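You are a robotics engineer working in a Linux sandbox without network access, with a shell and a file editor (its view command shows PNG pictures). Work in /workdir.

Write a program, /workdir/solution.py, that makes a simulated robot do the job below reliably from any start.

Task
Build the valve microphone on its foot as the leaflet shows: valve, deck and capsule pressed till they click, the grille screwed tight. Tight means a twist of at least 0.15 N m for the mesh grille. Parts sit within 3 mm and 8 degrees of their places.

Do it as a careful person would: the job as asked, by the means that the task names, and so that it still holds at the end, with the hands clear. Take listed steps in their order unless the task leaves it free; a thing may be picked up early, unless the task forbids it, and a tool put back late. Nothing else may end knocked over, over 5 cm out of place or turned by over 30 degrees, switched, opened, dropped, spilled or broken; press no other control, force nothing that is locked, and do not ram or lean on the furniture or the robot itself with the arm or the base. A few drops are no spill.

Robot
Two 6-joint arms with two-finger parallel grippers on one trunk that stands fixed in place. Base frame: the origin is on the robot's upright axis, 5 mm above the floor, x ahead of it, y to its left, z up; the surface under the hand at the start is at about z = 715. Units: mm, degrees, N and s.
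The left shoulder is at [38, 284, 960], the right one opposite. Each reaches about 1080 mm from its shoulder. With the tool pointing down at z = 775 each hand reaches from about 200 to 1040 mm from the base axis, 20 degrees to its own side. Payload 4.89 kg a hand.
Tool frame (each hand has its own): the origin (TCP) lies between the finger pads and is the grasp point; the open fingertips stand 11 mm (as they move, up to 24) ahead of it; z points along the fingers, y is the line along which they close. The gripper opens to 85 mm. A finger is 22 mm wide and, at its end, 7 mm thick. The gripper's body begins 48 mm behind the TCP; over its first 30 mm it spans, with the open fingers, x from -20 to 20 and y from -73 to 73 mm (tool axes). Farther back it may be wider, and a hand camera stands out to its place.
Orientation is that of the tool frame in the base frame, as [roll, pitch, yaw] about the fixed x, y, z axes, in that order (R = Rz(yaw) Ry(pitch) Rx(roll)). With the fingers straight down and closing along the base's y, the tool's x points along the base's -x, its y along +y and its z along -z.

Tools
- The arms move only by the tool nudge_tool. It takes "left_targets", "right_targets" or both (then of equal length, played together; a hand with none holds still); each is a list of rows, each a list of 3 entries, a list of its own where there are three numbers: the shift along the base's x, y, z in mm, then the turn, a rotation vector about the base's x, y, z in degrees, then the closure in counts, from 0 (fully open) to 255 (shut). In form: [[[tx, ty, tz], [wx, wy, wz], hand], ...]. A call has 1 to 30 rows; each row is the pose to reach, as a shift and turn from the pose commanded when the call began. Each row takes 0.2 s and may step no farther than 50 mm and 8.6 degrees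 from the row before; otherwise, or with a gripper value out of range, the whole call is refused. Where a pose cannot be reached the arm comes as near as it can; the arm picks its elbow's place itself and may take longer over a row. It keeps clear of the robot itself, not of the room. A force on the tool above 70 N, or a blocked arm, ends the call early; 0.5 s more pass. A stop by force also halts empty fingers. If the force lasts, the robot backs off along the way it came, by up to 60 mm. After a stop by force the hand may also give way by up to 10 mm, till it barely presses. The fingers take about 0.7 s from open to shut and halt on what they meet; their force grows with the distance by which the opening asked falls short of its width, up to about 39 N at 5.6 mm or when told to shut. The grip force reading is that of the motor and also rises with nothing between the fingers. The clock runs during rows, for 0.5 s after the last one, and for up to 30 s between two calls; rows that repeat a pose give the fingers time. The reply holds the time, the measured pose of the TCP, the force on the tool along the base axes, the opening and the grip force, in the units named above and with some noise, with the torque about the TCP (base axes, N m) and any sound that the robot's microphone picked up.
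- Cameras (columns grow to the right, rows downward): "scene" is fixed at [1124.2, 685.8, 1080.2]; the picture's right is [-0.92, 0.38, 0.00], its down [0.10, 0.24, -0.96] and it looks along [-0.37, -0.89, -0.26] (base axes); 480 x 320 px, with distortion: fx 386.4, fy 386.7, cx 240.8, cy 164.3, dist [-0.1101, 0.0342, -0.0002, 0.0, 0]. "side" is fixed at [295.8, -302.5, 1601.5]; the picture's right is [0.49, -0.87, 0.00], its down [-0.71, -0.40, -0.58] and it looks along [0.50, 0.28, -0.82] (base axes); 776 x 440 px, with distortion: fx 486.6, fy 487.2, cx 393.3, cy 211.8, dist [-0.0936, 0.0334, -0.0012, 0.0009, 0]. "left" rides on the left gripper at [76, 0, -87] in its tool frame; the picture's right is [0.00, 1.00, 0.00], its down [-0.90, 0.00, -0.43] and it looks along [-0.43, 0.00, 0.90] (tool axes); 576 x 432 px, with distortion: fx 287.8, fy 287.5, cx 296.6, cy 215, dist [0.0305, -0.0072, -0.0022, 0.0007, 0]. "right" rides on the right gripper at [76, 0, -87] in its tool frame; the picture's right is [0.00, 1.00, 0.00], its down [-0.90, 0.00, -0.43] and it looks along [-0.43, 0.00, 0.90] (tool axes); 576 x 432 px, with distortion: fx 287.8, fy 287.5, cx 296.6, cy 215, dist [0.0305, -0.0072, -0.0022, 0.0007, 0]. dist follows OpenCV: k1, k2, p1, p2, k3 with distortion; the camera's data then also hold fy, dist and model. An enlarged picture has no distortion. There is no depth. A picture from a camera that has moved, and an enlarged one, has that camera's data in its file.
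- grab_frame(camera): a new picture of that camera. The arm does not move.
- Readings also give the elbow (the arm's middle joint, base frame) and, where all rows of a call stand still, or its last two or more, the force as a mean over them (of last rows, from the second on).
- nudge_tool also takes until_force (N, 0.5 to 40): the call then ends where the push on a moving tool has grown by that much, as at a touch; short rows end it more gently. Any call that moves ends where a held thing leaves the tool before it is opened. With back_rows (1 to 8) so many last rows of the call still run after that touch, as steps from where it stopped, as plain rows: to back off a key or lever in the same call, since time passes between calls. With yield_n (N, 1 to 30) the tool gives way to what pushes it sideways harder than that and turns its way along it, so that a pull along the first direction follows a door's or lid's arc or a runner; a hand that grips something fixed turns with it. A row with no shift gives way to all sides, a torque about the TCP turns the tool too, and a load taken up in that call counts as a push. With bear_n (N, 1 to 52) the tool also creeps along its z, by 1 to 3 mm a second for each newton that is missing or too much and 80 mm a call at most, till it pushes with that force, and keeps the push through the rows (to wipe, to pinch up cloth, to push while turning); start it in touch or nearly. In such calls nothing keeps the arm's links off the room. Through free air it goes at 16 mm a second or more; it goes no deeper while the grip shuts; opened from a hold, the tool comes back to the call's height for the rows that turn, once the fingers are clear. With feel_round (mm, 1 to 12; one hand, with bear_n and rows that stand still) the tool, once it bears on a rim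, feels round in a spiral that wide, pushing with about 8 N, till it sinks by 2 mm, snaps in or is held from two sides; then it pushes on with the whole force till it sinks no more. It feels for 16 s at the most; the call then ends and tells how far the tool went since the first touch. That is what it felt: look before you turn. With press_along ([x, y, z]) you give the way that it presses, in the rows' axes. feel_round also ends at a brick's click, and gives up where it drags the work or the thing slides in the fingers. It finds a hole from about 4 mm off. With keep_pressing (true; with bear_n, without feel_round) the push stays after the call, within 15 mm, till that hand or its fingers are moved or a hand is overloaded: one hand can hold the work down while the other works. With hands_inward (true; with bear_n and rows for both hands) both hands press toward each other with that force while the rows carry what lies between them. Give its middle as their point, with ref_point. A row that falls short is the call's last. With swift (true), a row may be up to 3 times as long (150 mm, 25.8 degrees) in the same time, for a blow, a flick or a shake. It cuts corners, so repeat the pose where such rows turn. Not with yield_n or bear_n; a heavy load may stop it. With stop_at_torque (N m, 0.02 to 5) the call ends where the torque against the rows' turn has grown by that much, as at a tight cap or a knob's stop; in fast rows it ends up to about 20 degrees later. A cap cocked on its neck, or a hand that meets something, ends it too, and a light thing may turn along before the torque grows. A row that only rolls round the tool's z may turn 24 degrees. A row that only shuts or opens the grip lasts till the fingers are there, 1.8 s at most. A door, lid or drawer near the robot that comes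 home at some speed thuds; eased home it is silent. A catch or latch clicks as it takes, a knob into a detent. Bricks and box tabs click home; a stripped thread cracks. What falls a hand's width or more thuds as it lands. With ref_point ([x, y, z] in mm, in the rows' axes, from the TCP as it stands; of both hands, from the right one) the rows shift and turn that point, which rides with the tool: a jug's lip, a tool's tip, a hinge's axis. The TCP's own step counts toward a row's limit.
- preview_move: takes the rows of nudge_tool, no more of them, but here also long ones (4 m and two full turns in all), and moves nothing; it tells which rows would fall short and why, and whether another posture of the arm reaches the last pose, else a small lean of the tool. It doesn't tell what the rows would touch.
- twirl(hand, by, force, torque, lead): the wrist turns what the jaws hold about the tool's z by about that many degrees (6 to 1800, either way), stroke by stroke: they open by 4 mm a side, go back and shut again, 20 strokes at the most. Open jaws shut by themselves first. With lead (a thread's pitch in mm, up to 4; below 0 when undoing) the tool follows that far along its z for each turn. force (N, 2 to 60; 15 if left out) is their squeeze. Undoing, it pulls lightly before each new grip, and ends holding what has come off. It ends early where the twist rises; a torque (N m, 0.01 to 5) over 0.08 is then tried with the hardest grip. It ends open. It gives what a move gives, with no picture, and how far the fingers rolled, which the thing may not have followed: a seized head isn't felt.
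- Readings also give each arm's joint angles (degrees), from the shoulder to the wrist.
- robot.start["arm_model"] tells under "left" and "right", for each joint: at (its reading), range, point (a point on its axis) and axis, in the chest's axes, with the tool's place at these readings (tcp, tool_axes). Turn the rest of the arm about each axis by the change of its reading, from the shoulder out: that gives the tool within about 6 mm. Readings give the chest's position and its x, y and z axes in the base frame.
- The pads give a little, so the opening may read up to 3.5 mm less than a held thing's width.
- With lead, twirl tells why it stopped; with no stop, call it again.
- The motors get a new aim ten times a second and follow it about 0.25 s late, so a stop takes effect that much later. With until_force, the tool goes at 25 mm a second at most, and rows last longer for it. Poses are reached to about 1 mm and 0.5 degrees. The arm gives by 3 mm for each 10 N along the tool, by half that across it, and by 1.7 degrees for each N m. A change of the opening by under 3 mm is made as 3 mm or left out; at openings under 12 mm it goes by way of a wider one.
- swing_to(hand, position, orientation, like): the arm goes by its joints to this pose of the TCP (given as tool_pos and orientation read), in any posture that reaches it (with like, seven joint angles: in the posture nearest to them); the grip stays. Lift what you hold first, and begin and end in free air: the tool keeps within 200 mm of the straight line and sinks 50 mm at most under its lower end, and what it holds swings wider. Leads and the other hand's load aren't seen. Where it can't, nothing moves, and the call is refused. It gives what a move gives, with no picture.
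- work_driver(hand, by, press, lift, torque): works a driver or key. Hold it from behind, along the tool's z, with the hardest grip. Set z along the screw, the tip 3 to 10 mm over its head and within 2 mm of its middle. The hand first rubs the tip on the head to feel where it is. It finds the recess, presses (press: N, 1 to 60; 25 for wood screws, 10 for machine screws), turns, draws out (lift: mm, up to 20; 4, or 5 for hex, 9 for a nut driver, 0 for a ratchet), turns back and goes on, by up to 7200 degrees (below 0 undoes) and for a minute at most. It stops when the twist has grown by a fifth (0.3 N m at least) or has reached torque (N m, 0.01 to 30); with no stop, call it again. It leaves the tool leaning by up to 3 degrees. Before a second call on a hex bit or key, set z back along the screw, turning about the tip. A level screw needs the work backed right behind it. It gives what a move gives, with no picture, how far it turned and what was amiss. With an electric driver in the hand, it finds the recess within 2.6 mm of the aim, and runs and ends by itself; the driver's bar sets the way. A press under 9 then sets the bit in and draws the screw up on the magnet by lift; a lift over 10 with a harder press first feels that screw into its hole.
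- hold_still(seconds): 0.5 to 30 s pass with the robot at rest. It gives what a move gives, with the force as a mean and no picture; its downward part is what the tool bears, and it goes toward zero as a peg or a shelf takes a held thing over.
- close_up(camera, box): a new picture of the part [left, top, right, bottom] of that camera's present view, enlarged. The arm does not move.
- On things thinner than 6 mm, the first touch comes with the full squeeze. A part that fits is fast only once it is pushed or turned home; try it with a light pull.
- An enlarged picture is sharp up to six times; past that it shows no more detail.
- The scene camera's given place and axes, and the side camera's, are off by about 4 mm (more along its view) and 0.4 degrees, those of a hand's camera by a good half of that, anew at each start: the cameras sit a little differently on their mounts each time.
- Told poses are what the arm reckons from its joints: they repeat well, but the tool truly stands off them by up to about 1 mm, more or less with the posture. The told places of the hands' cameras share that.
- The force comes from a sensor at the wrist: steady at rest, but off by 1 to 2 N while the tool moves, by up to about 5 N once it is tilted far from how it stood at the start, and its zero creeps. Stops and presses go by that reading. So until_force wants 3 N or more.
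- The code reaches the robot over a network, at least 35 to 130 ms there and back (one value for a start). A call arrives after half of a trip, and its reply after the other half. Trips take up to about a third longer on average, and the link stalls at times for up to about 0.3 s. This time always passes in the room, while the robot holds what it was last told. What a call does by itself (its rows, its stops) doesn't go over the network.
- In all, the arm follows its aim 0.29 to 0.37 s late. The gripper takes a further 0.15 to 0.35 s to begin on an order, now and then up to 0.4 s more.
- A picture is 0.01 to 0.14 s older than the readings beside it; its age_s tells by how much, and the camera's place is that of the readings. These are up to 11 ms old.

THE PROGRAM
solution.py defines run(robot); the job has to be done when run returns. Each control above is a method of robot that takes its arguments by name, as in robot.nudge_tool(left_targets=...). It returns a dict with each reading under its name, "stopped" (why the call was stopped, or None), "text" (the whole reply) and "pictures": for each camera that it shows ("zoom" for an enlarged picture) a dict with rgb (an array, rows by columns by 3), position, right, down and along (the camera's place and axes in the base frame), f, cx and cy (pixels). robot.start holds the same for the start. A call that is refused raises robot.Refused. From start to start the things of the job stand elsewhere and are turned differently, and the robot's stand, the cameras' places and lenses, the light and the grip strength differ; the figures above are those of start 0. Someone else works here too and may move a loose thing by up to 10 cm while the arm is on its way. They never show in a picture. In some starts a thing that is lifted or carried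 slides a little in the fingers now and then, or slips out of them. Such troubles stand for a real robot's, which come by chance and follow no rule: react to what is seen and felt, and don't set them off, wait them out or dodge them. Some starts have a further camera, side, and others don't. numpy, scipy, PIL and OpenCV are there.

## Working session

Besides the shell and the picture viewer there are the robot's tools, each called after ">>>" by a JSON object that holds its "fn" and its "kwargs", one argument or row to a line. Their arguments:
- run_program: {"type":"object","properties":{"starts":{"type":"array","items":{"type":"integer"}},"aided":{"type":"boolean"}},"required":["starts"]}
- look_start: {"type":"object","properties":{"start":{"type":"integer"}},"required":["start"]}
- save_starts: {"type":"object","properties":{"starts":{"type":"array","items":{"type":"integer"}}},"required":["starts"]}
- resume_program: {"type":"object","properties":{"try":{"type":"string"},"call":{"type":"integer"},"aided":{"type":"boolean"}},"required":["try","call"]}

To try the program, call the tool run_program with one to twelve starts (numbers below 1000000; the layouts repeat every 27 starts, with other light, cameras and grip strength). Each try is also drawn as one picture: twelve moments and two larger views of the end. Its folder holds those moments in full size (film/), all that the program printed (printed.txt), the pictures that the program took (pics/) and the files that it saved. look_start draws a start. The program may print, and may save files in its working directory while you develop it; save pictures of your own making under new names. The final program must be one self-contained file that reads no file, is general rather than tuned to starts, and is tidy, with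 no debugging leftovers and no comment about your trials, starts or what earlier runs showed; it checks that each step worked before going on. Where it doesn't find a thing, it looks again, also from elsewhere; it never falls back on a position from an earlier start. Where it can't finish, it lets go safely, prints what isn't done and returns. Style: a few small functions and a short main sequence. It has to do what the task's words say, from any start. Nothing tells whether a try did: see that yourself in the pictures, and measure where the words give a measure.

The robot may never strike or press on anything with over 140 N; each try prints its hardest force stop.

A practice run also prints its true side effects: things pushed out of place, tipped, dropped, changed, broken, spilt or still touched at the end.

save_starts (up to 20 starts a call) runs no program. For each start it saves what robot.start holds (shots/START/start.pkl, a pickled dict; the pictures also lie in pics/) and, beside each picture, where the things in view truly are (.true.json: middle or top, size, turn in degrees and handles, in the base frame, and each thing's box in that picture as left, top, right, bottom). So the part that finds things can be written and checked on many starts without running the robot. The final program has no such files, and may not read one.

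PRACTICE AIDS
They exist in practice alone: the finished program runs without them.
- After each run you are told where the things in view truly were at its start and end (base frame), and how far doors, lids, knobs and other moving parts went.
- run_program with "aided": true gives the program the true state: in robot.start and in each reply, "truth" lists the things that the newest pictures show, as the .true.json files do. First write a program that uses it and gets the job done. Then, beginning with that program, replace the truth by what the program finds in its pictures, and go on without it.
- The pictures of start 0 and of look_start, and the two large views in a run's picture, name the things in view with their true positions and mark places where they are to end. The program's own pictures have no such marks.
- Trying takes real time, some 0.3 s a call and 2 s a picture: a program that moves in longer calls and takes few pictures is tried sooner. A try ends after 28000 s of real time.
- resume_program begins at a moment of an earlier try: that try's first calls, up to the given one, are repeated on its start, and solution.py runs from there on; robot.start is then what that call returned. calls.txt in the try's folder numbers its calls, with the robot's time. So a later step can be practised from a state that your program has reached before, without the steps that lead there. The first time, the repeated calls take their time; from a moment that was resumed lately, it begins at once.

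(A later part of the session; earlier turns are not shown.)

```bash
cd /workdir; cat src/p2_shapes.py; cat tr.py dev.py stub.py sl.sh lg.sh ed.py
```

```text
# ---------------------------------------------------------------- the parts' shapes

# Each part is a few turned bodies at nominal size, upright as it is built in: (place of the body's axis,
# whether it is opaque, profile). A profile lists (radius, height, 1 for a sharp edge).
AXIS, RODS, STUDS = (0, 0), ((15.2, 0), (-15.2, 0)), tuple(itertools.product((5.05, -5.05), (15.55, -15.55)))
BODIES = {
    'foot': [(AXIS, True, [(0, 0, 0), (57.9, 0, 1), (57.9, 10.85, 1), (14, 17, 0), (11.5, 17, 0), (11.5, 38, 0),
                           (24, 38, 1), (24, 44.06, 1), (20.18, 44.06, 1), (20.18, 49.33, 1), (12.59, 49.33, 1),
                           (12.59, 56.96, 1), (11.17, 56.96, 1), (11.17, 49.33, 1), (0, 49.33, 0)]),
             *[(rod, True, [(0, 49, 0), (2.11, 49, 0), (2.11, 133.02, 1), (1.29, 134.1, 1), (0, 134.1, 0)])
               for rod in RODS]],
    'can': [(AXIS, True, [(0, 0, 0), (9.6, 0, 1), (10.54, 1.1, 1), (10.54, 21.5, 1), (9.6, 22.6, 1), (6.91, 22.6, 1),
                          (0, 22.6, 0)])],
    'card': [(AXIS, True, [(0, 0, 0), (19.67, 0, 1), (19.67, 2.82, 1), (11.8, 2.82, 1), (11.8, 13.89, 1),
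                           (9.11, 13.89, 1), (9.11, 2.82, 1), (0, 2.82, 0)]),
             *[(rod, False, [(2.65, 2.82, 1)]) for rod in RODS],
             *[(stud, False, [(1.6, 3.85, 1)]) for stud in STUDS]],
    'valve': [(AXIS, True, [(0, 0, 0), (8, 0, 0), (8.93, 1.1, 1), (8.93, 12.1, 1), (5.44, 12.1, 0), (5.44, 35, 0),
                            (7.78, 35, 0), (7.78, 37.45, 1), (0, 37.45, 0)]),
              (AXIS, False, [(0, 13, 0), (8.9, 13, 0), (8.9, 37, 0), (7, 42, 0), (0, 44.8, 0)])],
    'deck': [(AXIS, True, [(0, 0, 0), (19.75, 0, 1), (19.75, 9.73, 1), (19.75, 17.65, 1), (5.18, 17.65, 1),
                           (5.18, 9.73, 1), (0, 9.73, 0)]),
             *[(rod, False, [(2.5, 0, 1)]) for rod in RODS]],
    'capsule': [(AXIS, True, [(0, 0, 0), (3.9, 0, 1), (4.95, 1.1, 1), (4.95, 7.4, 1), (14.95, 7.4, 1),
                              (14.95, 18.15, 1), (13.97, 19.3, 1), (11.34, 19.3, 1), (0, 19.3, 0)])],
    'ring': [(AXIS, True, [(20.6, 0, 1), (24.2, 0, 1), (24.2, 9.8, 1), (20.6, 9.8, 1), (20.6, 0, 0)])],
    'tube': [(AXIS, True, [(20.6, 0, 1), (24, 0, 1), (24, 83.5, 1), (20.6, 83.5, 1), (20.6, 0, 0)])],
    'grille': [(AXIS, True, [(20, 0, 1), (24.28, 0, 1), (24.28, 10.2, 1), (24.28, 39.7, 1), (21.95, 45.4, 1),
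                             (12, 49.6, 0), (0, 50, 0), (0, 42, 0), (20, 42, 0), (20, 0, 0)])],
    'foam': [(AXIS, True, [(24.8, 0, 1), (29.47, 0, 1), (29.47, 35.8, 1), (27, 43.8, 0), (18.9, 49.8, 0), (0, 52, 0),
                           (0, 36, 0), (24.8, 36, 0), (24.8, 0, 0)])],
    'holder': [(AXIS, True, [(6, 0, 0), (12, 0, 1), (12, 9.5, 1), (6, 9.5, 1), (6, 0, 0)])],
}

# The leaflet's steps: how high above the foot's sole each part sits, and how high it begins to be guided.
SEATS = {'can': (49.6, 57), 'card': (72.2, 134.1), 'valve': (75.5, 85.8), 'deck': (128.9, 134.1),
         'capsule': (140.3, 146.8), 'ring': (44.4, 146.8), 'tube': (54.3, 146.8), 'grille': (139, 147),
         'foam': (153, 189)}
CLICKING = ('valve', 'deck', 'capsule')
KEYED = ('card', 'deck')
REVERSIBLE = ('ring', 'tube')


class Lathe:
    """One turned body."""

    def __init__(self, place, opaque, profile, size, raised=0):
        self.x, self.y = np.multiply(place, size)
        self.opaque, self.profile = opaque, np.add(profile, (0, raised, 0)) * (size, size, 1)
        self.low = self.profile[:, 1].min() - 30
        corners = (self.profile[:, :2] - (0, self.low)) * 4
        section = np.zeros(corners.max(0)[::-1].astype(int) + 120, np.uint8)
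        cv2.fillPoly(section, [np.round(corners * 8).astype(np.int32)], 1, shift=3)
        self.field = (cv2.distanceTransform(1 - section, cv2.DIST_L2, 5)
                      - cv2.distanceTransform(section, cv2.DIST_L2, 5) + section) / 4
        self.circles = self.sweep([(r, z, a, 0, 0, 1) for r, z, sharp in self.profile if sharp
                                   for a in np.linspace(0, 2 * np.pi, int(np.clip(4 * r, 20, 80)), False)])

    def distance(self, points):
        """From the surface, below zero inside; the field holds it at four places to the millimetre."""
        z = (points[..., 2] - self.low) * 4 + 0.5
        r = np.sqrt((points[..., 0] - self.x) ** 2 + (points[..., 1] - self.y) ** 2) * 4 + 0.5
        row, column = np.clip(z, 0, self.field.shape[0] - 1), np.minimum(r, self.field.shape[1] - 1)
        return self.field[row.astype(int), column.astype(int)] + np.sqrt((z - row) ** 2 + (r - column) ** 2) / 4

    def sweep(self, rows):
        """Points and directions from rows of radius, height, angle and the rates at which these change."""
        r, z, a, dr, dz, around = np.reshape(rows, (-1, 6)).T
        cos, sin = np.cos(a), np.sin(a)
        return np.stack([np.transpose([self.x + r * cos, self.y + r * sin, z]),
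                         unit(np.transpose([dr * cos - around * sin, dr * sin + around * cos, dz]))], 1)

    def outline(self, eye):
        """Points and directions along the sharp edges, and along the contour as seen from eye."""
        rows = []
        distance, facing = np.hypot(eye[0] - self.x, eye[1] - self.y), np.arctan2(eye[1] - self.y, eye[0] - self.x)
        for (r, z, _), (dr, dz, _) in zip(self.profile.tolist(), np.diff(self.profile, axis=0).tolist()):
            if dz > 1.5 and abs(r + dr / dz * (eye[2] - z)) < distance:
                aside, n = np.arccos((r + dr / dz * (eye[2] - z)) / distance), min(int(dz / 1.5) + 1, 30)
                rows += [(r + (k + 0.5) / n * dr, z + (k + 0.5) / n * dz, facing + a, dr, dz, 0)
                         for a in (aside, -aside) for k in range(n)]
        return np.vstack([self.circles, self.sweep(rows)])


class Part:
    """A thing of the job: its shape, and its pose (under its middle, z along its axis) once that is known."""

    def __init__(self, name, size, pose=None, built=()):
        self.name, self.size, self.pose, self.swell = name, size, pose, 0
        self.built, self.spin_known, self.handled = built, False, False
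        self.bodies = [Lathe(*body, size) for body in BODIES[name]]
        self.bodies += [Lathe(*body, size, SEATS[other][0]) for other in built for body in BODIES[other]]
        corners = np.vstack([body.profile[:, :2] for body in self.bodies])
        self.radius, self.height = corners.max(0)
        self.reach = np.hypot(self.radius, self.height / 2)
        self.rim = np.array([(r * np.cos(a), r * np.sin(a), z) for r, z in self.bodies[0].profile[:, :2] if r
                             for a in np.arange(16) * np.pi / 8])

    @property
    def middle(self):
        return self.pose[:3, 3] + self.pose[:3, 2] * self.height / 2

    def distance(self, points):
        local = apply(inv(self.pose), points)
        return np.min([body.distance(local) for body in self.bodies], 0)

    def hides(self, points, eye):
        """Which points the part hides from eye; both are given in its own frame."""
        way = unit(eye - points)
        nearest = dot(UP * self.height / 2 - points, way)
        depth = np.linspace(np.maximum(nearest - self.reach, 0.7), np.maximum(nearest + self.reach, 0.7),
                            int(self.reach) + 10)
        ray = points + depth[..., None] * way
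        return np.any([(body.distance(ray) < -0.2).any(0) for body in self.bodies if body.opaque], 0)

    def edges(self, eye, most):
        """At most so many points on the edges that show from eye, all in the part's own frame.

        Holes and studs count only once it is known how the part is turned about its axis.
        """
        edges = np.vstack([body.outline(eye) for body in self.bodies if body.opaque or not body.x or self.spin_known])
        edges = edges[::len(edges) // most + 1]
        return edges[~self.hides(edges[:, 0], eye)]


def pad_edges(side):
    """Edges of a fully open finger's pad that its camera sees, in the tool frame."""
    lines = np.array([[(-10.69, 42.5, 6), (-10.69, 42.5, -22)], [(-6, 42.5, 11), (6, 42.5, 11)],
                      [(9.7, 44, 9.72), (9.7, 49, 9.72)], [(10.69, 49.42, 6), (10.69, 49.42, -24)],
                      [(10.69, 44.38, 6), (10.69, 44.38, -24)], [(10.69, 44.5, -25.89), (10.69, 49, -25.89)]])
    return np.array([(a + k * (b - a), unit(b - a)) for a, b in lines * (1, side, 1) for k in np.linspace(0, 1, 14)])


@functools.lru_cache(maxsize=None)
def hand_balls(width):
    """The hand at this opening as balls (x, y, z, radius) in the tool frame."""
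    half, tip = width / 2, fingertip(width)
    knuckle = 54 + width / 8
    bars = [(7.5, (half + 3.5, tip - 3.5), (half + 3.5, tip - 34), 3.5),
            (5.5, (half + 6, tip - 11), (half + 6, tip - 36), 5.7),
            (8, (half + 10, tip - 42), (half + 10, tip - 42), 7.5),
            (14, (half + 7, tip - 46), (13, -72), 6.5),
            (5, (half + 16, tip - 45), (knuckle, -52), 10.5),
            (5, (knuckle, -52), (knuckle - 5, -78), 11),
            (5, (knuckle - 5, -78), (30, -80), 11),
            (14, (3, -55), (14, -55), 7)]
    balls = [(x, side * y, z, r) for wide, a, b, r in bars for side in (1, -1)
             for x in np.linspace(-wide, wide, int(2 * wide / r / 1.3) + 2)
             for y, z in np.linspace(a, b, int(norm(np.subtract(a, b)) / r / 1.1) + 1)]
    body = [(0, 0, -80, 26), (0, 0, -103, 40), (0, 0, -130, 44), (45, 0, -118, 12), (60, 0, -110, 12)]
    camera = [(x, y, z, 14) for x, z in ((73, -100), (86, -94)) for y in (-4, 4)]
    return np.array(balls + body + camera)
"development runner: traces mic.py, saves overlays and checkpoints"
import sys,time,traceback,os
os.environ['OPENBLAS_NUM_THREADS']='1'
from dev import *
cv2.setNumThreads(1)
S=dict(t=0,n=0,d=0,t0=time.time());LOG=None
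def log(*a):
    global LOG
    LOG=LOG or open('log.txt','w');print('%4d %6.1f'%(S['n'],S['t']),' '*S['d'],*a,file=LOG,flush=True)
class Proxy:
    def __init__(s,r): s.r=r;s.start=r.start;s.Refused=r.Refused
    def __getattr__(s,k):
        f=getattr(s.r,k)
        def g(**a):
            S['n']+=1;r=f(**a);S['t']=r.get('time',S['t']);S['last']=r
            heard=re.findall('heard:.*',r['text']);opt={x:y for x,y in a.items() if x in('bear_n','until_force','feel_round','stop_at_torque')}
            if r['stopped'] or heard or 'bear_n' in a:
                h='left' if 'left_targets' in a else 'right'
                log('>',*heard,h[0],opt,r.get(h+'_tool_pos'),'F',r.get(h+'_contact_force'),'M',r.get(h+'_wrist_torque'),'w',r.get(h+'_width'),(r['stopped'] or '')[:(45 if 'changed by' in (r['stopped'] or '') else 170)])
            return r
        return g
def brief(x):
    if isinstance(x,(Part,Arm)): return x.name
    if isinstance(x,str): return x
    if isinstance(x,Grip): return 'grip(tilt %d cost %.0f)'%(np.degrees(np.arccos(-x.pose[2,2]*.99999))*np.sign(-x.pose[2,0]+1e-9),x.cost)
    if isinstance(x,(float,bool,np.floating)): return '%.2f'%x
    return ''
def dump(w):
    if isinstance(w,World): pickle.dump(w,open('w%d.pkl'%S['n'],'wb'))
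def trace(name):
    f=getattr(mic,name)
    def g(*a,**k):
        log(name,*filter(None,map(brief,a)));S['d']+=1
        if name=='set_down': dump(a[0])
        if os.path.exists('/workdir/STOP') and name==open('/workdir/STOP').read().strip(): raise RuntimeError('stop')
        try:
            r=f(*a,**k)
            if brief(r): log('=',brief(r))
            return r
        except SETBACKS as e:
            if not hasattr(e,'told'): e.told=1;log('!!',type(e).__name__,e,'' if isinstance(e,Trouble) else traceback.format_exc());S['bad']=S.get('bad',0)+1;dump(a[0])
            raise
        finally: S['d']-=1
    setattr(mic,name,g)
_locate=mic.locate
def locate2(part,views,spread,axes=np.eye(3),hiders=(),width=None,**k):
    p0=part.pose;m0=part.middle;r=_locate(part,views,spread,axes,hiders,width,**k);who=sys._getframe(1).f_code.co_name
    if who not in('likeliest','likely_feet'):
        for v in views[-2:]: show(v,[part],f'{who}_{part.name} {r:.2f}',hiders,width)
        log('fit#%d'%N[0],who,part.name,len(views),'%.2f'%r,(part.middle-m0)@axes,difference(p0,part.pose)[1]@axes,'sw %.2f'%part.swell)
    return r
mic.locate=locate2
_slide=mic.slide
def slide2(part,views,*a,**k):
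    r=_slide(part,views,*a,**k)
    if part.name=='can' and 'check_seat' in [sys._getframe(i).f_code.co_name for i in (1,2)]: log('way',round(r.pose[2,2]),'ev %.0f'%r.evidence)
    return r
mic.slide=slide2
def checkpoint(world,tag):
    robot=world.arms[0].robot;r=robot.hold_still(seconds=.5);os.makedirs('/workdir/ck',exist_ok=True)
    pickle.dump((world,S['n']),open(f'/workdir/ck/{start_no()}_{r["time"]}.pkl','wb'))
    log('CHECKPOINT',tag,'MB',__import__('resource').getrusage(0).ru_maxrss//1024,'real %.0f'%(time.time()-S['t0']));S.setdefault('ck',[]).append(f"{tag[:4]}@{S['n']}")
def run(robot):
    for n in 'map_bench find_foot find_parts examine pick set_down show_underside lower insert check_seat press screw fetch let_go seek_foot empty_hands reseat_deck'.split():
        if hasattr(mic,n): trace(n)
    if robot.start['time']>1: robot.start['pictures']=pickle.load(open('/workdir/shots/1/start.pkl','rb'))['pictures']
    robot=Proxy(robot);survey0,build0=mic.survey,mic.build_in
    def survey(world):
        if robot.start['time']<1: survey0(world);log(world.builder.name,world.size,{k:p.middle.round().tolist() for k,p in world.parts.items()});return
        t=robot.start['time'];f=min(glob.glob(f'/workdir/ck/{start_no()}_*.pkl'),key=lambda f:abs(float(f[:-4].split('_')[-1])-t))
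        w,S['n']=pickle.load(open(f,'rb'));world.__dict__.update(w.__dict__)
        for a in world.arms: a.robot=robot;a.__dict__.setdefault('opening',85);a.__dict__.setdefault('clicks_owed',0);a.read(robot.start)
    def build_in(world,name):
        if name in world.foot.built: return
        if os.path.exists('/workdir/CK') and S.get('name')!=name: checkpoint(world,name)
        if S.get('name')!=name: S['bad']=0
        if S['bad']>7: raise RuntimeError('too many mishaps')
        S['name']=name
        log('=====',name);S['world']=world;return build0(world,name)
    mic.survey,mic.build_in=survey,build_in
    try: mic.run(robot)
    except Exception as e: log(traceback.format_exc());print('EXC',repr(e))
    w=S.get('world');print('built',w and len(w.foot.built),'t',S['t'],'real %.0f'%(time.time()-S['t0']),*S.get('ck',[])[-2:],'MB',__import__('resource').getrusage(0).ru_maxrss//1024)
import os,re,pickle,glob,json,numpy as np,cv2
import mic
from mic import *
np.set_printoptions(suppress=True,linewidth=200,precision=2)
def start_no(): return int(re.search(r'start(\d+)',os.getcwd()).group(1))
def short(n): return {'windscreen':'foam'}.get(n.split()[-1],n.split()[-1])
def truth_of(s):
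    th={}
    for f in glob.glob(f'/workdir/shots/{s}/pics/*.true.json'):
        for t in json.load(open(f))['things']: th[short(t['name'])]=t
    f=f'/workdir/runs/008_start{s}/out.pkl'
    if os.path.exists(f):
        for k,t in pickle.load(open(f,'rb'))[0].items(): th.setdefault(short(k),t)
    return th
N=[0]
def show(view,parts,tag,hiders=(),width=None):
    im=(np.sqrt(view.rgb[...,::-1]/255)*255).astype('u1').copy()
    for p in parts:
        e=visible_edges(p,view,hiders,width)
        if len(e)==0: continue
        uv,n=view.trace(inv(view.pose)@p.pose,e)
        for q in uv: cv2.circle(im,tuple(np.round(q*16).astype(int).clip(-9999,99999).tolist()),10,(0,255,0),-1,cv2.LINE_AA,4)
    cv2.putText(im,tag,(3,14),0,.5,(0,255,255),1)
    os.makedirs('dbg',exist_ok=True);N[0]+=1;cv2.imwrite(f'dbg/{N[0]:03d}_{tag.split()[0]}.jpg',im)
def aim(arm,point,axes,distance):
    "tool pose with these axes whose camera looks at point"
    return frame(point-axes[:3,:3]@(arm.eye[:3,3]+distance*arm.eye[:3,2]),axes[:3,:3])
class Count:
    "robot proxy that knows the time of the last reply"
    def __init__(s,r): s.r=r;s.start=r.start;s.Refused=r.Refused;s.n=0
    def __getattr__(s,k):
        f=getattr(s.r,k)
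        def g(**a): s.n+=1;return f(**a)
        return g
def save(robot,world,tag,*more):
    r=robot.hold_still(seconds=.5)
    for a in world.arms: a.robot=None
    os.makedirs('/workdir/ck',exist_ok=True)
    pickle.dump((world,more),open(f'/workdir/ck/{start_no()}_{r["time"]}.pkl','wb'))
    for a in world.arms: a.robot=robot
    print('CHECKPOINT',tag,'call',robot.n,'t',r['time'],flush=True)
def load(robot):
    t=robot.start['time'];f=min(glob.glob(f'/workdir/ck/{start_no()}_*.pkl'),key=lambda f:abs(float(f[:-4].split('_')[-1])-t))
    print('loaded',f,t);world,more=pickle.load(open(f,'rb'))
    for a in world.arms: a.robot=robot;a.read(robot.start)
    return world,more
def _get(v):
    d={k:x for k,x in v.__dict__.items() if k in('rgb','matrix','tool','eye','f','centre','size')};d['rgb']=cv2.imencode('.png',v.rgb)[1];return d
def _lget(l): return l.args
def _lset(l,a): l.__init__((a["x"],0),a["opaque"],a["profile"],1) if isinstance(a,dict) else l.__init__(a[0] if isinstance(a[0],tuple) else (a[0],0),*a[1:])
_linit=Lathe.__init__
def _linit2(l,*a): _linit(l,*a);l.args=a
Lathe.__init__=_linit2;Lathe.__getstate__=_lget;Lathe.__setstate__=_lset
def _set(v,d): v.__dict__.update(d);v.rgb=cv2.imdecode(d['rgb'],1)
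View.__getstate__=_get;View.__setstate__=_set
def _cget(c): return {k:x for k,x in c.__dict__.items() if k!='field'}
def _cset(c,d): c.__dict__.update(d);c.field=c.CELL*distance_field(c.solid)
Clutter.__getstate__=_cget;Clutter.__setstate__=_cset
def _aget(a): return {k:x for k,x in a.__dict__.items() if k!='robot'}
Arm.__getstate__=_aget
def true_foot(T):
    v=T['valve'];return frame(v['centre'][:2]+[v['foot_top_z'][0]])@turn(z=v['yaw'])@shift(105)
def offline(n,k=None):
    w=pickle.load(open(f'/workdir/data/y{n}.pkl','rb'));m=pickle.load(open(f'/workdir/data/m{n}.pkl','rb'));w.margin=0
    for a,q in zip(w.arms,m['joints']): a.part=None;a.pose=chain(a.side,q)[0]
    w.builder=w.arms[m['k'] if k is None else k]
    w.parts={k:Part(k,p.size,p.pose) for k,p in w.parts.items()};redraw(w)
    pose, half = w.board
    w.ground = cv2.convexHull(np.float32([*apply(pose, grid(1, 2) * (*half, 0)), *(part.middle for part in w.parts.values())])[:, :2].copy())
    for part in w.others(w.foot):
        up=part.pose[2,:3];part.pose=part.pose@turn(z=np.degrees(np.arctan2(up[1], up[0])))
    return w
def blame(w,arm,q,width,ignore):
    c,r=robot_balls(arm.side,q,width);d={'floor':w.floor(c)-r,'clutter':w.clutter.distance(c)-r-6.3}
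    for p in w.parts.values():
        if p.name not in ignore: d[p.name]=p.distance(c)-r
    k=min(d,key=lambda k:d[k].min());i=d[k].argmin();return k,round(float(d[k][i]),1),int(r[i]),c[i].round().tolist()
def topmap(w,tag=''):
    h=w.clutter.solid.sum(-1)*10+w.clutter.CORNER[2]-w.table
    im=cv2.applyColorMap((h.clip(0,400)/400*255).astype('u1'),cv2.COLORMAP_JET);im[h<10]=40
    im=cv2.resize(im,None,fx=4,fy=4,interpolation=cv2.INTER_NEAREST)
    px=lambda p:tuple(((np.array(p[:2])-w.clutter.CORNER[:2]+5)*.4).astype(int)[::-1].tolist())
    if w.board: cv2.polylines(im,[np.array([px(p) for p in apply(w.board[0],grid(1,2)[[0,1,3,2]]*(*w.board[1],0))])],True,(200,200,200))
    for p in w.parts.values(): cv2.circle(im,px(p.middle),int(p.radius*.4),(255,255,255))
    im=im[::-1,::-1].copy();H,W=im.shape[:2]
    for p in w.parts.values(): u,v=px(p.middle);cv2.putText(im,p.name[:3],(W-u+6,H-v),0,.35,(0,255,255))
    for y in range(-800,801,200): u,v=px((220,y));cv2.putText(im,str(y),(W-u-10,H-v),0,.35,(255,255,255))
    for x in range(400,1300,200): u,v=px((x,680));cv2.putText(im,str(x),(W-u,H-v),0,.35,(255,255,255))
    cv2.putText(im,tag,(130,20),0,.7,(255,255,255),2);return im[:,120:-40]
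Part.handled=False
def pic(run,k,arm):
    d=json.load(open(f'/workdir/runs/{run}/pics/{k:03d}_zoom.json'));rgb=cv2.imread(f'/workdir/runs/{run}/pics/{k:03d}_zoom.png')[...,::-1].copy()
    return View(rgb,lens_matrix(d),camera_pose(d)@inv(arm.told_eye),arm.eye)
def mem():
def pic_of(run,n,arm):
    "the saved picture under debug overlay n"
    o=cv2.resize(cv2.imread(glob.glob(f'/workdir/runs/{run}/dbg/{n:03d}_*')[0]),(32,24),interpolation=cv2.INTER_AREA)/255
    f=min(glob.glob(f'/workdir/runs/{run}/pics/*_zoom.png'),key=lambda f:abs(np.sqrt(cv2.resize(cv2.imread(f),(32,24),interpolation=cv2.INTER_AREA)/255)-o).mean())
    return pic(run,int(os.path.basename(f)[:-9]),arm)
World.daring=0
import sys;sys.path.insert(0,'/workdir')
from tr import run
#!/bin/bash
# short log: sl.sh run from to
awk -v a=${2:-0} -v b=${3:-99999} '$1>=a && $1<=b' runs/$1/log.txt | grep -v -E "fit#|let_go| > |CHECKPOINT|check_seat|insert|fetch|= 1.00|empty_hands" | sed -E 's/ +/ /g; s/^ ?([0-9]+) [0-9.]+/\1/; s/left/L/; s/right/R/; s/grip\(tilt //; s/ cost /\//; s/\) ([01])\.00/ f\1/' | cut -c1-90 | paste -sd'|'
#!/bin/bash
# compact log: lg.sh run from to
awk -v a=${2:-0} -v b=${3:-99999} '$1>=a && $1<=b' runs/$1/log.txt | grep -v -E 'plan_grasp|let_go|fetch' | sed -E "s/ +/ /g; s/stopped in row ([0-9]+) \((left|right) hand\):/r\1/; s/the force on th.*//; s/'//g; s/until_force/uf/; s/\[ /[/g; s/ \]/]/g; s/, /,/g" | cut -c1-${W:-170}
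def sub(f,a,b):
    f='/workdir/src/'+[x for x in __import__('os').listdir('/workdir/src') if x.startswith(f)][0] if len(f)<4 else f
    s=open(f).read();assert s.count(a)==1,(f,s.count(a),a);open(f,'w').write(s.replace(a,b))
def put(f,name,text):
    "replace a top-level def or class by text"
    import re
    f='/workdir/src/'+[x for x in __import__('os').listdir('/workdir/src') if x.startswith(f)][0]
    s=open(f).read();m=re.search(r'^(def|class) %s\b.*?(?=\n\n\n|\Z)'%name,s,re.S|re.M);assert m,name
    rest=s[m.end():]
    open(f,'w').write((s[:m.start()]+text.strip('\n')+(rest or '\n')) if text else s[:m.start()]+rest[3:] if rest else s[:m.start()-2])
```

```bash
cd /workdir; cat src/p6_find.py; cat src/p8_grasp.py
```

```text
# ---------------------------------------------------------------- finding things

UPRIGHT = [turn()]
LEANING = [turn(z=angle) @ turn(y=tilt) for tilt in (15, 30, 162) for angle in range(0, 360, 45)]
TOPPLED = [turn(y=180)] + [turn(z=angle) @ turn(y=90) for angle in range(0, 360, 24)]

# Hue, how far it may be off, and the least and the most saturation.
COLOURS = {'can': (18, 18, 0.4, 1), 'card': (120, 45, 0.2, 1), 'capsule': (220, 25, 0.4, 1), 'deck': (42, 17, 0.25, 1),
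           'ring': (0, 16, 0.45, 1), 'foam': (22, 18, 0.55, 1), 'tube': (35, 25, 0.1, 0.6), 'grille': (25, 35, 0, 0.7),
           'valve': (0, 180, 0, 0.4), 'holder': (0, 180, 0, 0.4)}


def grid(half, spacing):
    """Level shifts in a square."""
    steps = np.arange(-half, half + 1e-6, spacing)
    return np.stack(np.meshgrid(steps, steps, [0]), -1).reshape(-1, 3)


def placed(part, pose):
    part = copy.copy(part)
    part.pose = pose
    return part


def slide(part, views, moves=np.zeros((1, 3)), hiders=()):
    """The part after the move with which it matches the views best.

    Its score tells how well its edges match on average, its evidence how many of them match.
    """
    total, count = np.zeros(len(moves)), 0
    for view in views:
        if view.shows(view.pixels(apply(inv(view.pose), part.middle[None])))[0]:
            edges = visible_edges(part, view, hiders, most=170 if len(moves) > 20 else 999)
            if len(edges) > 10:
                total, count = total + view.match(part.pose, edges, moves), count + len(edges)
    part = placed(part, shift(*moves[total.argmax()]) @ part.pose)
    part.score, part.evidence = total.max() / (count + 80), total.max() - 0.25 * count
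    return part


def best(parts, count):
    return sorted(parts, key=lambda part: -part.score)[:count]


def spun(part, views, hiders=(), angles=range(0, 180, 6)):
    """A part with two rods or holes, turned about its axis to match the views."""
    part = copy.copy(part)
    part.spin_known = True
    return max((slide(placed(part, part.pose @ turn(z=angle)), views, grid(1.5, 1.5), hiders)
                for angle in angles), key=lambda fit: fit.evidence)


def likely_feet(views, places):
    """Fits of the foot, of any size, near these places, the likeliest first."""
    moves, feet = np.vstack([grid(40, 3.2) + UP * z for z in (-5, 3)]), []
    for foot in best([slide(placed(foot, frame(place)), views, moves)
                      for foot in [Part('foot', size) for size in (0.94, 1, 1.06)] for place in places], 12):
        foot = spun(foot, views)
        locate(foot, views, [5, 5, 8, 0.1, 0.1, 8, 4], width=85, reaches=(4, 3, 2, 1.4, 1, 0.7))
        pose = foot.pose @ shift(z=-foot.swell * foot.height / 200)
        feet.append(slide(Part('foot', foot.size * (1 + foot.swell / 100), pose), views))
    return best([foot for foot in feet
                 if not any(norm(foot.middle - rival.middle) < 10 and rival.score > foot.score for rival in feet)], 6)


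def find_board(foot, views):
    """The pose of the middle of the board under the foot, and half its length and width."""
    distances = np.arange(70, 330)
    rim = np.array([((x, y, 0), (0, 1, 0)) for x in (-6, 0) for y in range(-80, 81, 5)], float)
    lines = np.array([sum(view.match(pose @ shift(150), rim, np.outer(distances - 150, pose[:3, 0])) for view in views)
                      for pose in (foot.pose @ turn(z=angle) for angle in range(360))]).reshape(4, 90, -1)
    angle = lines.max(2).sum(0).argmax()
    ahead, back = distances[lines[:, angle].argmax(1)].reshape(2, 2)
    half = (ahead + back) / 2
    return foot.pose @ turn(z=angle) @ shift(*(ahead - back) / 2) @ turn(z=90 * half.argmax()), np.sort(half)[::-1]


def hue_share(part, views):
    """How much of the part's surface shows the colour that it should have."""
    hue, tolerance, least, most = COLOURS[part.name]
    samples = []
    for view in views:
        pixels = view.pixels(apply(inv(view.pose) @ part.pose, part.rim * (0.9, 0.9, 0.96) + UP * 0.02 * part.height))
        u, v = pixels[view.shows(pixels)].astype(int).T
        samples += list(view.rgb[v, u])
    h, s, _ = cv2.cvtColor(np.float32([samples + [(0, 0, 0)]]) / 255, cv2.COLOR_RGB2HSV)[0].T
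    return np.mean((abs((h - hue + 180) % 360 - 180) <= tolerance) & (s >= least) & (s <= most))


def guesses(world, part, views, places, postures, moves):
    """For each place and posture, the best match of the part as it would rest nearby."""
    foot, others = world.foot, world.others(part)
    for place in places:
        spots = place + moves
        spots[:, 2] = world.level(spots) + 14 * (norm((spots - foot.middle)[:, :2], axis=1) < foot.radius)
        for other in others:
            spots = spots[norm((spots - other.middle)[:, :2], axis=1) > (25 if other is foot else other.radius + 5)]
        for posture in postures if len(spots) else ():
            pose = frame(axes=world.board[0][:3, :3]) @ posture @ shift(z=-part.height / 2)
            pose = shift(*place[:2], world.table - apply(pose, part.rim)[:, 2].min()) @ pose
            yield slide(placed(part, pose), views, spots - (*place[:2], world.table), others if len(places) < 5 else ())


def perched(world, part, views):
    """The best matches of the part over its seat: upright on the foot's axis, and cocked."""
    seat, middle, heights = seats(world, part)[0], shift(z=part.height / 2), np.outer(np.arange(0, 100, 1.5), UP)
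    around = (heights[:, None] + grid(9, 1.8)).reshape(-1, 3)
    cocked = [slide(placed(part, seat @ middle @ lean @ inv(middle)), views, around, [world.foot])
              for lean in LEANING[:8]]
    return [slide(placed(part, seat), views, heights, [world.foot]), *best(cocked, 1)]


def likeliest(world, part, views, places, postures):
    """Seek the part in these postures round the places, then in all postures where it seems to be."""
    rough = best(guesses(world, part, views, places, postures, grid(49, 2.8)), 3)
    near = [guess.middle for guess in rough if guess.score > 0.8 * rough[0].score] or places[:1]
    postures = UPRIGHT + LEANING + TOPPLED + [turn(z=12) @ posture for posture in TOPPLED[1:]]
    fits = best(guesses(world, part, views, near, postures, grid(16, 2)), 8)
    if part.name == world.to_do[0]:
        fits += perched(world, part, views)
    for fit in fits:
        locate(fit, views, [4, 4, 3, 8, 8, 0.01, 0.3], fit.pose[:3, :3], world.others(part), reaches=(2, 1.3, 0.8, 0.5))
    fits = [slide(fit, views, hiders=world.others(part)) for fit in fits]
    for fit in fits:
        fit.score += 0.3 * min(hue_share(fit, views), 0.4)
    return max(fits, key=lambda fit: (fit.score > best(fits, 1)[0].score - 0.04, fit.evidence))


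def recognise(world, names, views, places):
    """Seek these parts round the places, and enter those that are found."""
    for postures, enough in ((UPRIGHT, 0.55), (UPRIGHT + LEANING[8:16:2] + TOPPLED, 0.45)):
        def seek(name):
            return likeliest(world, Part(name, world.size), views, places, postures)
        fits = [seek(name) for name in names if name not in world.parts]
        while fits and best(fits, 1)[0].score > enough:
            fit, *fits = best(fits, len(fits))
            if any(norm((fit.middle - other.middle)[:2]) < other.radius for other in world.others(fit)[1:]):
                fits.append(seek(fit.name))
            else:
                world.parts[fit.name] = fit


# ---------------------------------------------------------------- choosing grasps

# For each part: the radius that the pads hold, how near they may come to the end that lies away
# from the hand, whether that end is the part's top, and how little such a hold is liked.
HOLDS = {'can': [(10.54, 9.5, False, 0), (10.54, 14.8, False, 1), (10.54, 6, True, 1)],
         'card': [(11.8, 4.2, False, 0), (11.8, 8.5, False, 15), (19.67, 7, True, 1)],
         'valve': [(8.93, 18, False, 0), (8.93, 18, True, 1)],
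         'deck': [(19.75, 2.5, False, 0), (19.75, 8, False, 10), (19.75, 13, False, 25), (19.75, 2.5, True, 1)],
         'capsule': [(14.95, 8.6, False, 0), (14.95, 13, False, 15), (14.95, 2, True, 1)],
         'ring': [(24.2, 1.4, False, 0), (24.2, 1.4, True, 0), (24.2, 5, False, 20), (24.2, 5, True, 20)],
         'tube': [(24, 50, False, 0), (24, 50, True, 0)],
         'grille': [(24.28, 14, False, 0), (24.28, 22, True, 1)],
         'foam': [(29.47, 18, False, 0), (29.47, 24, True, 1)]}

# How the pads may lie on a part: the tool's tilt against the part's axis, where that axis crosses the
# pads (off their middle, and in from their end), and how little such a grip is liked.
TILTS = [(0, 0, 3.5, 0)] + [(sign * tilt, sign * aside, depth, cost) for tilt, aside, depth, cost in (
    (8, 2, 3.5, 1.5), (15, 3.75, 3.5, 3), (22, 5.5, 3.5, 4.5), (30, 7.5, 3.5, 6), (36, 7.5, 3.5, 7.5),
    (42, 7.5, 3.5, 9), (45, 0, 3.5, 13), (52, 7.5, 3.5, 15), (60, 0, 3.5, 20), (75, 0, 4, 25),
    (90, 0, 7, 30), (90, 0, 3, 35)) for sign in (1, -1)]
BEARINGS = np.array([turn(z=angle) for angle in np.arange(0, 360, 7.5)])
HALF_TURN = len(BEARINGS) // 2
NEVER, OPENING, STANDOFF = 1000, 11, 50

Grip = collections.namedtuple('Grip', 'pose width cost kind')


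def pads_at(low, width, tilt, aside, depth):
    """The tool's pose in a part's frame, with the pads' lowest point at height low."""
    height = low + 3.5 + (7.5 - abs(aside)) * abs(np.sin(np.radians(tilt)))
    return shift(z=height) @ DOWN @ turn(y=-tilt) @ shift(-aside, 0, depth - fingertip(width))


def end_for_end(part):
    return shift(z=part.height) @ turn(y=180)


def grips(part):
    """The ways to hold the part, each at bearing zero, the best first; the last of them are by its two ends."""
    options = []
    for (radius, low, top, extra), (*tilt, cost) in itertools.product(HOLDS[part.name], TILTS):
        width = 2 * radius * part.size
        pose = (end_for_end(part) if top else turn()) @ pads_at(low * part.size, width, *tilt)
        options.append(Grip(pose, width, cost + extra, (part.name, len(options))))
    for way in (90, -90) if part.height + OPENING < 85 else ():
        pose = shift(z=part.height / 2) @ turn(x=way) @ shift(z=0.65 * part.radius - fingertip(part.height))
        options.append(Grip(pose, part.height, 50, (part.name, len(options))))
    return sorted(options, key=lambda grip: grip.cost)


def awkwardness(world, arm, poses, width, rise, ignore=(), back=STANDOFF):
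    """How tight it is to grip or let go at these tool poses, and to rise from there; NEVER if too tight."""
    backs = [poses @ shift(z=-z) for z in np.linspace(0, back, 4)]
    rises = [shift(z=z) @ poses for z in np.linspace(0, rise, int(rise / 25) + 2)]
    joints = joints_for(arm.side, np.array(backs + rises))
    room = np.where(np.isnan(joints).any((0, 2)), 0, 20.0)
    for k, q in enumerate(joints):
        alive, opened = room > 1.5, k < len(backs) and width > 0
        if alive.any():
            room[alive] = np.minimum(room[alive], world.clearance(arm, q[alive], width + OPENING * opened, ignore))
    spare = np.nan_to_num(np.minimum(joints - JOINT_RANGE[0], JOINT_RANGE[1] - joints).min((0, 2)))
    lean = 1 + poses[:, 2, 2]
    failed = sum(norm((poses - pose) * (60, 60, 60, 1), axis=(1, 2)) < 40 for pose in world.mishaps)
    return np.where(room > 1.5, 40 / np.maximum(room, 1.5) + 30 / (3 + spare) + 30 * lean ** 2 + 20 * failed, NEVER)


def spins(pose):
    """The pose, turned about the vertical to all bearings."""
    return shift(*pose[:3, 3]) @ BEARINGS @ frame(axes=pose[:3, :3])


def on_foot(world, pose):
    return norm((pose - world.foot.pose)[:2, 3]) < world.foot.radius


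def headroom(world, part, pose):
    """How far the part has to rise from this pose to be free."""
    lowest = apply(pose, part.rim)[:, 2].min()
    return max(45, on_foot(world, pose) * (world.foot.pose[2, 3] + world.foot.height + 20 - lowest))


def plan_grasp(world, arm, part, goals):
    """The best grip with which the arm can take the part to one of these poses, however turned; else None."""
    chosen, outlooks = Grip(None, 0, NEVER, None), [outlook(world, part, spins(goal)) for goal in goals]
    for grip in grips(part):
        if grip.cost + 4 + np.min(outlooks) > chosen.cost:
            break
        taking = grip.cost + 3 * world.uses[grip.kind] ** 2 + awkwardness(
            world, arm, part.pose @ BEARINGS @ grip.pose, grip.width, headroom(world, part, part.pose), [part.name])
        for goal, later in zip(goals, outlooks):
            if taking.min() + later.min() + 2 > chosen.cost or (on_foot(world, goal) and abs(grip.pose[2, 2]) < 0.6):
                continue
            giving = later + awkwardness(world, arm, spins(goal) @ grip.pose, grip.width, headroom(world, part, goal),
                                         [part.name])
            keyed = part.spin_known and on_foot(world, goal)
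            costs = taking + (np.minimum(giving, np.roll(giving, HALF_TURN)) if keyed else giving.min())
            if costs.min() < chosen.cost:
                chosen = grip._replace(pose=BEARINGS[costs.argmin()] @ grip.pose, cost=costs.min())
    return chosen if chosen.cost < NEVER else None


def outlook(world, part, poses):
    """How awkward it would be to take the part up again from these poses, by its top, and to set it upright."""
    if abs(poses[0, 2, 2]) > 0.3:
        return np.zeros(len(poses))
    radius, low, *_ = np.multiply(HOLDS[part.name][0], part.size)
    poses = np.array([shift(*pose[:3, 3]) @ turn(z=bearing(pose[:3, 2])) @ turn(y=90) for pose in poses])
    ends = [turn(), end_for_end(part)][:1 + (part.name in REVERSIBLE)]
    holds = [end @ turn(z=spin) @ pads_at(low, 2 * radius, tilt, 0, 3.5)
             for end in ends for spin in (0, 180) for tilt in (45, -45)]
    return np.min([awkwardness(world, world.builder, poses @ hold, 2 * radius, 45, [part.name, *SIDES])
                   for hold in holds], 0).clip(0, 100)


def seats(world, part):
    """The poses in which the part belongs on the foot, but for a turn about its axis."""
    seat = world.foot.pose @ shift(z=SEATS[part.name][0] * part.size)
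    return [seat, seat @ end_for_end(part)] if part.name in REVERSIBLE else [seat]


def free_spots(world, arm, part):
    """A few places on the bench where this arm can put the part down and the building arm has room."""
    spots = world.foot.pose[:3, 3] + grid(400, 20)
    spots = spots[[cv2.pointPolygonTest(world.ground, spot[:2].tolist(), False) > 0 for spot in spots]]
    spots[:, 2] = world.level(spots)
    spots = spots[(world.level(spots[:, None] + grid(1, 2) * (part.reach + 6)) == spots[:, 2:]).all(1)]
    room = np.min([norm((spots - other.middle)[:, :2], axis=1) - other.reach for other in world.others(part)], 0)
    merit = np.minimum(room - part.radius, 90)
    above = np.array([shift(*spot + UP * 60) @ BEARINGS[::12] @ DOWN for spot in spots])
    for worker in {arm, world.builder}:
        joints = joints_for(worker.side, above)
        merit += np.clip(world.clearance(worker, joints, ignore=[*SIDES, *BODIES]).max(1), -20, 30)
        merit -= 0.1 * np.maximum(norm(spots - arm_base(worker.side), axis=1) - 750, 0)
    chosen = []
    for spot in spots[np.argsort(-merit)]:
        if all(norm(spot - other) > 70 for other in chosen):
            chosen.append(spot)
    return chosen[:3]


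def rests(part):
    """The tilts at which the part may be put down: upright, or on its side; from there a card falls upright."""
    side = 65 if part.name == 'card' else 90
    return (0,), (side, -side)


def stands(world, arm, part, tilts):
    """Poses at free spots in which the part rests with its axis tilted by so much."""
    poses = [turn(y=tilt) @ shift(z=-part.height / 2) for tilt in tilts]
    return [shift(*spot - UP * apply(pose, part.rim)[:, 2].min()) @ pose
            for spot in free_spots(world, arm, part) for pose in poses]
```

```bash
cd /workdir; W=150 ./lg.sh 099_start75 505 640 | head -90
```

```text
 505 763.1 check_seat left tube 2.50
 506 763.1 fit#157 check_seat tube 1 0.90 [0.12 -0.11 -0.01] [-0.01 0.15 -0.] sw -0.27
 506 763.1 check_seat left tube 2.50
 507 763.1 fit#158 check_seat tube 1 0.90 [0.09 0.02 -0.24] [0. 0.01 -0.] sw -0.27
 508 764.4 CHECKPOINT grille MB 281 real 837
 508 764.4 ===== grille
 508 764.4 examine left grille
 514 779.7 fit#160 fit_nearby grille 2 0.67 [-0.08 0.12 0.7] [-0.03 -0.1 -0.] sw -0.20
 514 779.7 fit#162 fit_nearby grille 2 0.27 [0.6 0.87 1.64] [2.35 -2.99 0.] sw -1.32
 514 779.7 fit#164 examine grille 2 0.67 [0.01 0.01 0.01] [-0. 0. 0.] sw -0.18
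 514 779.7 pick left grille grip(tilt 0 cost 6) 1.00
 517 787.3 fit#165 pick grille 1 0.66 [-0.51 0.13 -0.1] [0. -0. 0.] sw -0.14
 517 787.3 fit#167 pick grille 3 0.61 [-0.23 0.13 -0.36] [0. -0. 0.] sw -0.14
 521 794.2 fit#168 fit_in_hand grille 1 0.67 [-0.43 0.04 -0.2] [0.02 -0.07 0.] sw -0.05
 521 794.2 fit#169 fit_in_hand grille 1 0.68 [-0.48 0.04 -0.14] [0.04 -0.07 0.] sw -0.12
 522 796.9 insert left
 522 796.9 lower left
 525 800.9 fit#170 fit_in_hand grille 1 0.32 [0.31 0.11 1.68] [0.01 0.22 -0.] sw -0.01
 525 800.9 fit#171 fit_in_hand grille 1 0.33 [-4.4 -1.38 -3.98] [-1.1 3.01 0.] sw -0.04
 526 800.9 fit#172 check_foot foot 1 0.76 [0.17 0.22 0.01] [-0. -0. 0.28] sw 0.09
 528 802.9 fit#173 fit_in_hand grille 1 0.41 [-0.3 -0.01 0.68] [-0.03 -0.32 0.] sw 0.01
 528 802.9 fit#174 fit_in_hand grille 1 0.36 [-0.43 0.2 0.87] [-0.64 -0.56 0.] sw -0.01
 529 802.9 fit#175 check_foot foot 1 0.73 [-0.34 0.11 0.01] [-0. -0. 0.05] sw 0.17
 531 805.1 > l {uf: 4} [861.8,151.1,915.5] F [0.1,-0.2,2.0] M [-0.03,-0.03,-0.01] w 49.0 r3 
 532 806.5 > l {uf: 9} [861.8,151.1,915.5] F [0.0,-0.2,1.6] M [-0.01,-0.08,0.0] w 49.0 r4 
 533 807.9 > l {uf: 9} [861.8,151.1,915.5] F [0.0,-0.1,2.3] M [0.02,-0.03,-0.01] w 49.0 r4 
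 534 825.2 > heard: pop l {bear_n: 9,feel_round: 1.5} [861.8,150.6,915.6] F [0.5,1.2,8.2] M [0.06,0.01,-0.06] w 49.0 
 535 826.6 > l {uf: 9} [861.7,150.7,915.6] F [-0.1,-0.4,1.9] M [0.0,-0.06,-0.02] w 49.0 r4 
 536 843.9 > l {bear_n: 9,feel_round: 2.5} [860.7,150.9,915.4] F [3.9,-0.6,7.2] M [0.0,-0.12,-0.02] w 49.0 
 537 845.3 > l {uf: 9} [860.6,151.0,915.5] F [3.3,-1.8,1.2] M [-0.01,-0.1,-0.04] w 49.0 r4 
 538 846.4 > l {uf: 6} [859.4,150.8,921.6] F [-1.2,-0.1,8.7] M [0.0,0.1,-0.04] w 49.0 r3 
 540 849.6 !! Lost the grille does not come free 
 540 849.6 empty_hands
 544 854.3 find_parts
 618 906.7 = 1.00
 618 906.7 ===== grille
 618 906.7 screw left grille
 622 928.7 > l {uf: 4} [861.7,150.5,945.1] F [0.2,-0.8,1.9] M [0.13,0.02,-0.03] w 32.3 r7 
 623 930.4 > l {bear_n: 12} [862.5,150.8,944.2] F [-0.1,-0.7,12.6] M [0.15,0.07,-0.02] w 32.7 
 624 936.7 > l {bear_n: 12,stop_at_torque: 0.09375} [861.5,150.5,943.9] F [-0.9,-0.5,11.8] M [-0.03,0.07,-0.04] w 32.7 
 628 946.4 > l {uf: 4} [862.2,151.2,944.6] F [0.1,-0.3,2.0] M [0.02,0.01,-0.03] w 32.3 r7 
 629 948.1 > l {bear_n: 12} [862.4,151.1,944.2] F [-0.6,-0.2,11.5] M [0.04,0.0,-0.01] w 32.7 
 630 953.8 > l {bear_n: 12,stop_at_torque: 0.09375} [862.1,149.9,943.1] F [0.0,0.6,11.8] M [0.12,0.04,-0.02] w 32.7 
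 634 963.6 > l {uf: 4} [862.2,150.7,943.8] F [0.1,-0.5,1.7] M [0.09,0.03,-0.02] w 32.3 r8 
 635 965.3 > l {bear_n: 12} [862.3,150.6,943.4] F [-0.7,-0.8,11.1] M [0.14,-0.01,-0.03] w 32.7 
 636 971.1 > l {bear_n: 12,stop_at_torque: 0.09375} [861.9,150.9,942.8] F [-0.8,-0.2,10.4] M [-0.04,0.04,-0.01] w 32.7 
 640 981.0 > l {uf: 4} [861.8,150.7,943.3] F [-0.5,-1.5,2.4] M [0.18,-0.07,-0.01] w 32.3 r8 
```

```bash
cd /workdir; ls runs/099_start75/*.pkl runs/098_start49/*.pkl; ls ck | grep -E '^(75|49)_' | tr '\n' ' '; W=150 ./lg.sh 098_start49 394 440 | head -50; ls runs/099_start75/dbg | sed -n 165,176p
```

```text
runs/098_start49/w173.pkl
runs/098_start49/w411.pkl
runs/098_start49/w413.pkl
runs/098_start49/w501.pkl
runs/098_start49/w511.pkl
runs/098_start49/w518.pkl
runs/099_start75/w328.pkl
runs/099_start75/w540.pkl
49_181.7.pkl 49_229.7.pkl 49_320.1.pkl 49_385.0.pkl 49_467.9.pkl 49_532.8.pkl 49_579.1.pkl 49_623.3.pkl 75_1065.5.pkl 75_235.2.pkl 75_279.3.pkl 75_324.9.pkl 75_392.9.pkl 75_477.9.pkl 75_659.1.pkl 75_713.6.pkl 75_764.4.pkl  394 623.3 CHECKPOINT grille MB 248 real 745
 394 623.3 ===== grille
 394 623.3 examine right grille
 400 636.8 fit#157 fit_nearby grille 2 0.69 [0.03 -0.06 -1.11] [-0.17 -0.26 0.] sw 0.32
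 400 636.8 fit#159 fit_nearby grille 2 0.41 [-0.11 -0.09 0.82] [0.33 0.3 -0.] sw 0.61
 400 636.8 fit#161 examine grille 2 0.70 [-0.01 -0.01 0.] [0. -0. -0.] sw 0.35
 400 636.8 pick right grille grip(tilt 0 cost 6) 1.00
 403 639.7 fit#162 pick grille 1 0.71 [0.14 -0.13 -0.07] [0. -0. -0.] sw 0.31
 403 639.7 fit#164 pick grille 3 0.68 [0.08 -0.06 -0.06] [0. -0. -0.] sw 0.30
 407 646.3 fit#165 fit_in_hand grille 1 0.71 [0.07 -0.36 0.54] [0. -0.05 -0.] sw 0.63
 407 646.3 fit#166 fit_in_hand grille 1 0.71 [-0.17 -0.36 0.85] [0.01 -0.05 -0.] sw 0.31
 408 648.9 insert right
 408 648.9 lower right
 411 652.6 fit#167 fit_in_hand grille 1 0.25 [1.93 -0.8 -0.46] [-0.02 0.51 0.] sw 0.57
 411 652.6 fit#168 fit_in_hand grille 1 0.33 [-4.51 -1.66 -3.04] [0.36 2.73 0.] sw 0.63
 411 652.6 !! Lost the grille does not sit in the fingers as it should 
 411 652.6 empty_hands
 413 656.1 set_down right
 415 661.0 > r {uf: 4} [688.0,-147.1,777.9] F [0.0,0.1,0.5] M [0.03,-0.08,-0.04] w 47.3 r8 the force on t
 416 662.1 > r {uf: 3} [688.0,-147.1,777.9] F [0.1,0.2,0.7] M [0.0,-0.02,-0.04] w 47.3 r3 the force on t
 419 666.3 find_parts
165_pick_grille.jpg
166_pick_grille.jpg
167_pick_grille.jpg
168_fit_in_hand_grille.jpg
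169_fit_in_hand_grille.jpg
170_fit_in_hand_grille.jpg
171_fit_in_hand_grille.jpg
172_check_foot_foot.jpg
173_fit_in_hand_grille.jpg
174_fit_in_hand_grille.jpg
175_check_foot_foot.jpg
176_check_seat_grille.jpg
```

```bash
cd /workdir; for r in 092 098 099; do for d in runs/${r}_start*; do grep -h "fit_in_hand" $d/log.txt | awk -v d=$d '{print $5, $7}' | paste - - ; done; done | awk '{m=($2>$4)?$2:$4; a[$1]=a[$1]" "m} END{for(k in a) print k, a[k]}' | python3 -c "
import sys,numpy as np
for l in sys.stdin:
    k,*v=l.split();v=np.sort(np.array(v,float));print(k,len(v),v[:12],np.percentile(v,[10,50,90]).round(2))
"
```

```text
capsule 86 [0.19 0.22 0.62 0.65 0.65 0.66 0.66 0.66 0.66 0.67 0.67 0.68] [0.66 0.75 0.82]
can 84 [0.59 0.6  0.6  0.63 0.64 0.65 0.65 0.66 0.67 0.67 0.67 0.67] [0.67 0.75 0.83]
grille 85 [0.33 0.33 0.41 0.49 0.49 0.5  0.52 0.53 0.53 0.54 0.55 0.56] [0.53 0.68 0.76]
ring 84 [0.68 0.72 0.72 0.72 0.73 0.78 0.78 0.78 0.79 0.79 0.79 0.8 ] [0.79 0.84 0.89]
card 88 [0.7  0.7  0.7  0.7  0.71 0.72 0.73 0.73 0.73 0.74 0.74 0.74] [0.74 0.79 0.84]
tube 84 [0.37 0.71 0.72 0.73 0.73 0.74 0.74 0.76 0.76 0.77 0.78 0.78] [0.76 0.82 0.87]
deck 99 [0.71 0.71 0.76 0.77 0.77 0.77 0.78 0.78 0.78 0.78 0.78 0.79] [0.78 0.83 0.87]
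valve 84 [0.5  0.55 0.57 0.57 0.57 0.58 0.59 0.59 0.59 0.6  0.6  0.6 ] [0.59 0.68 0.76]
```

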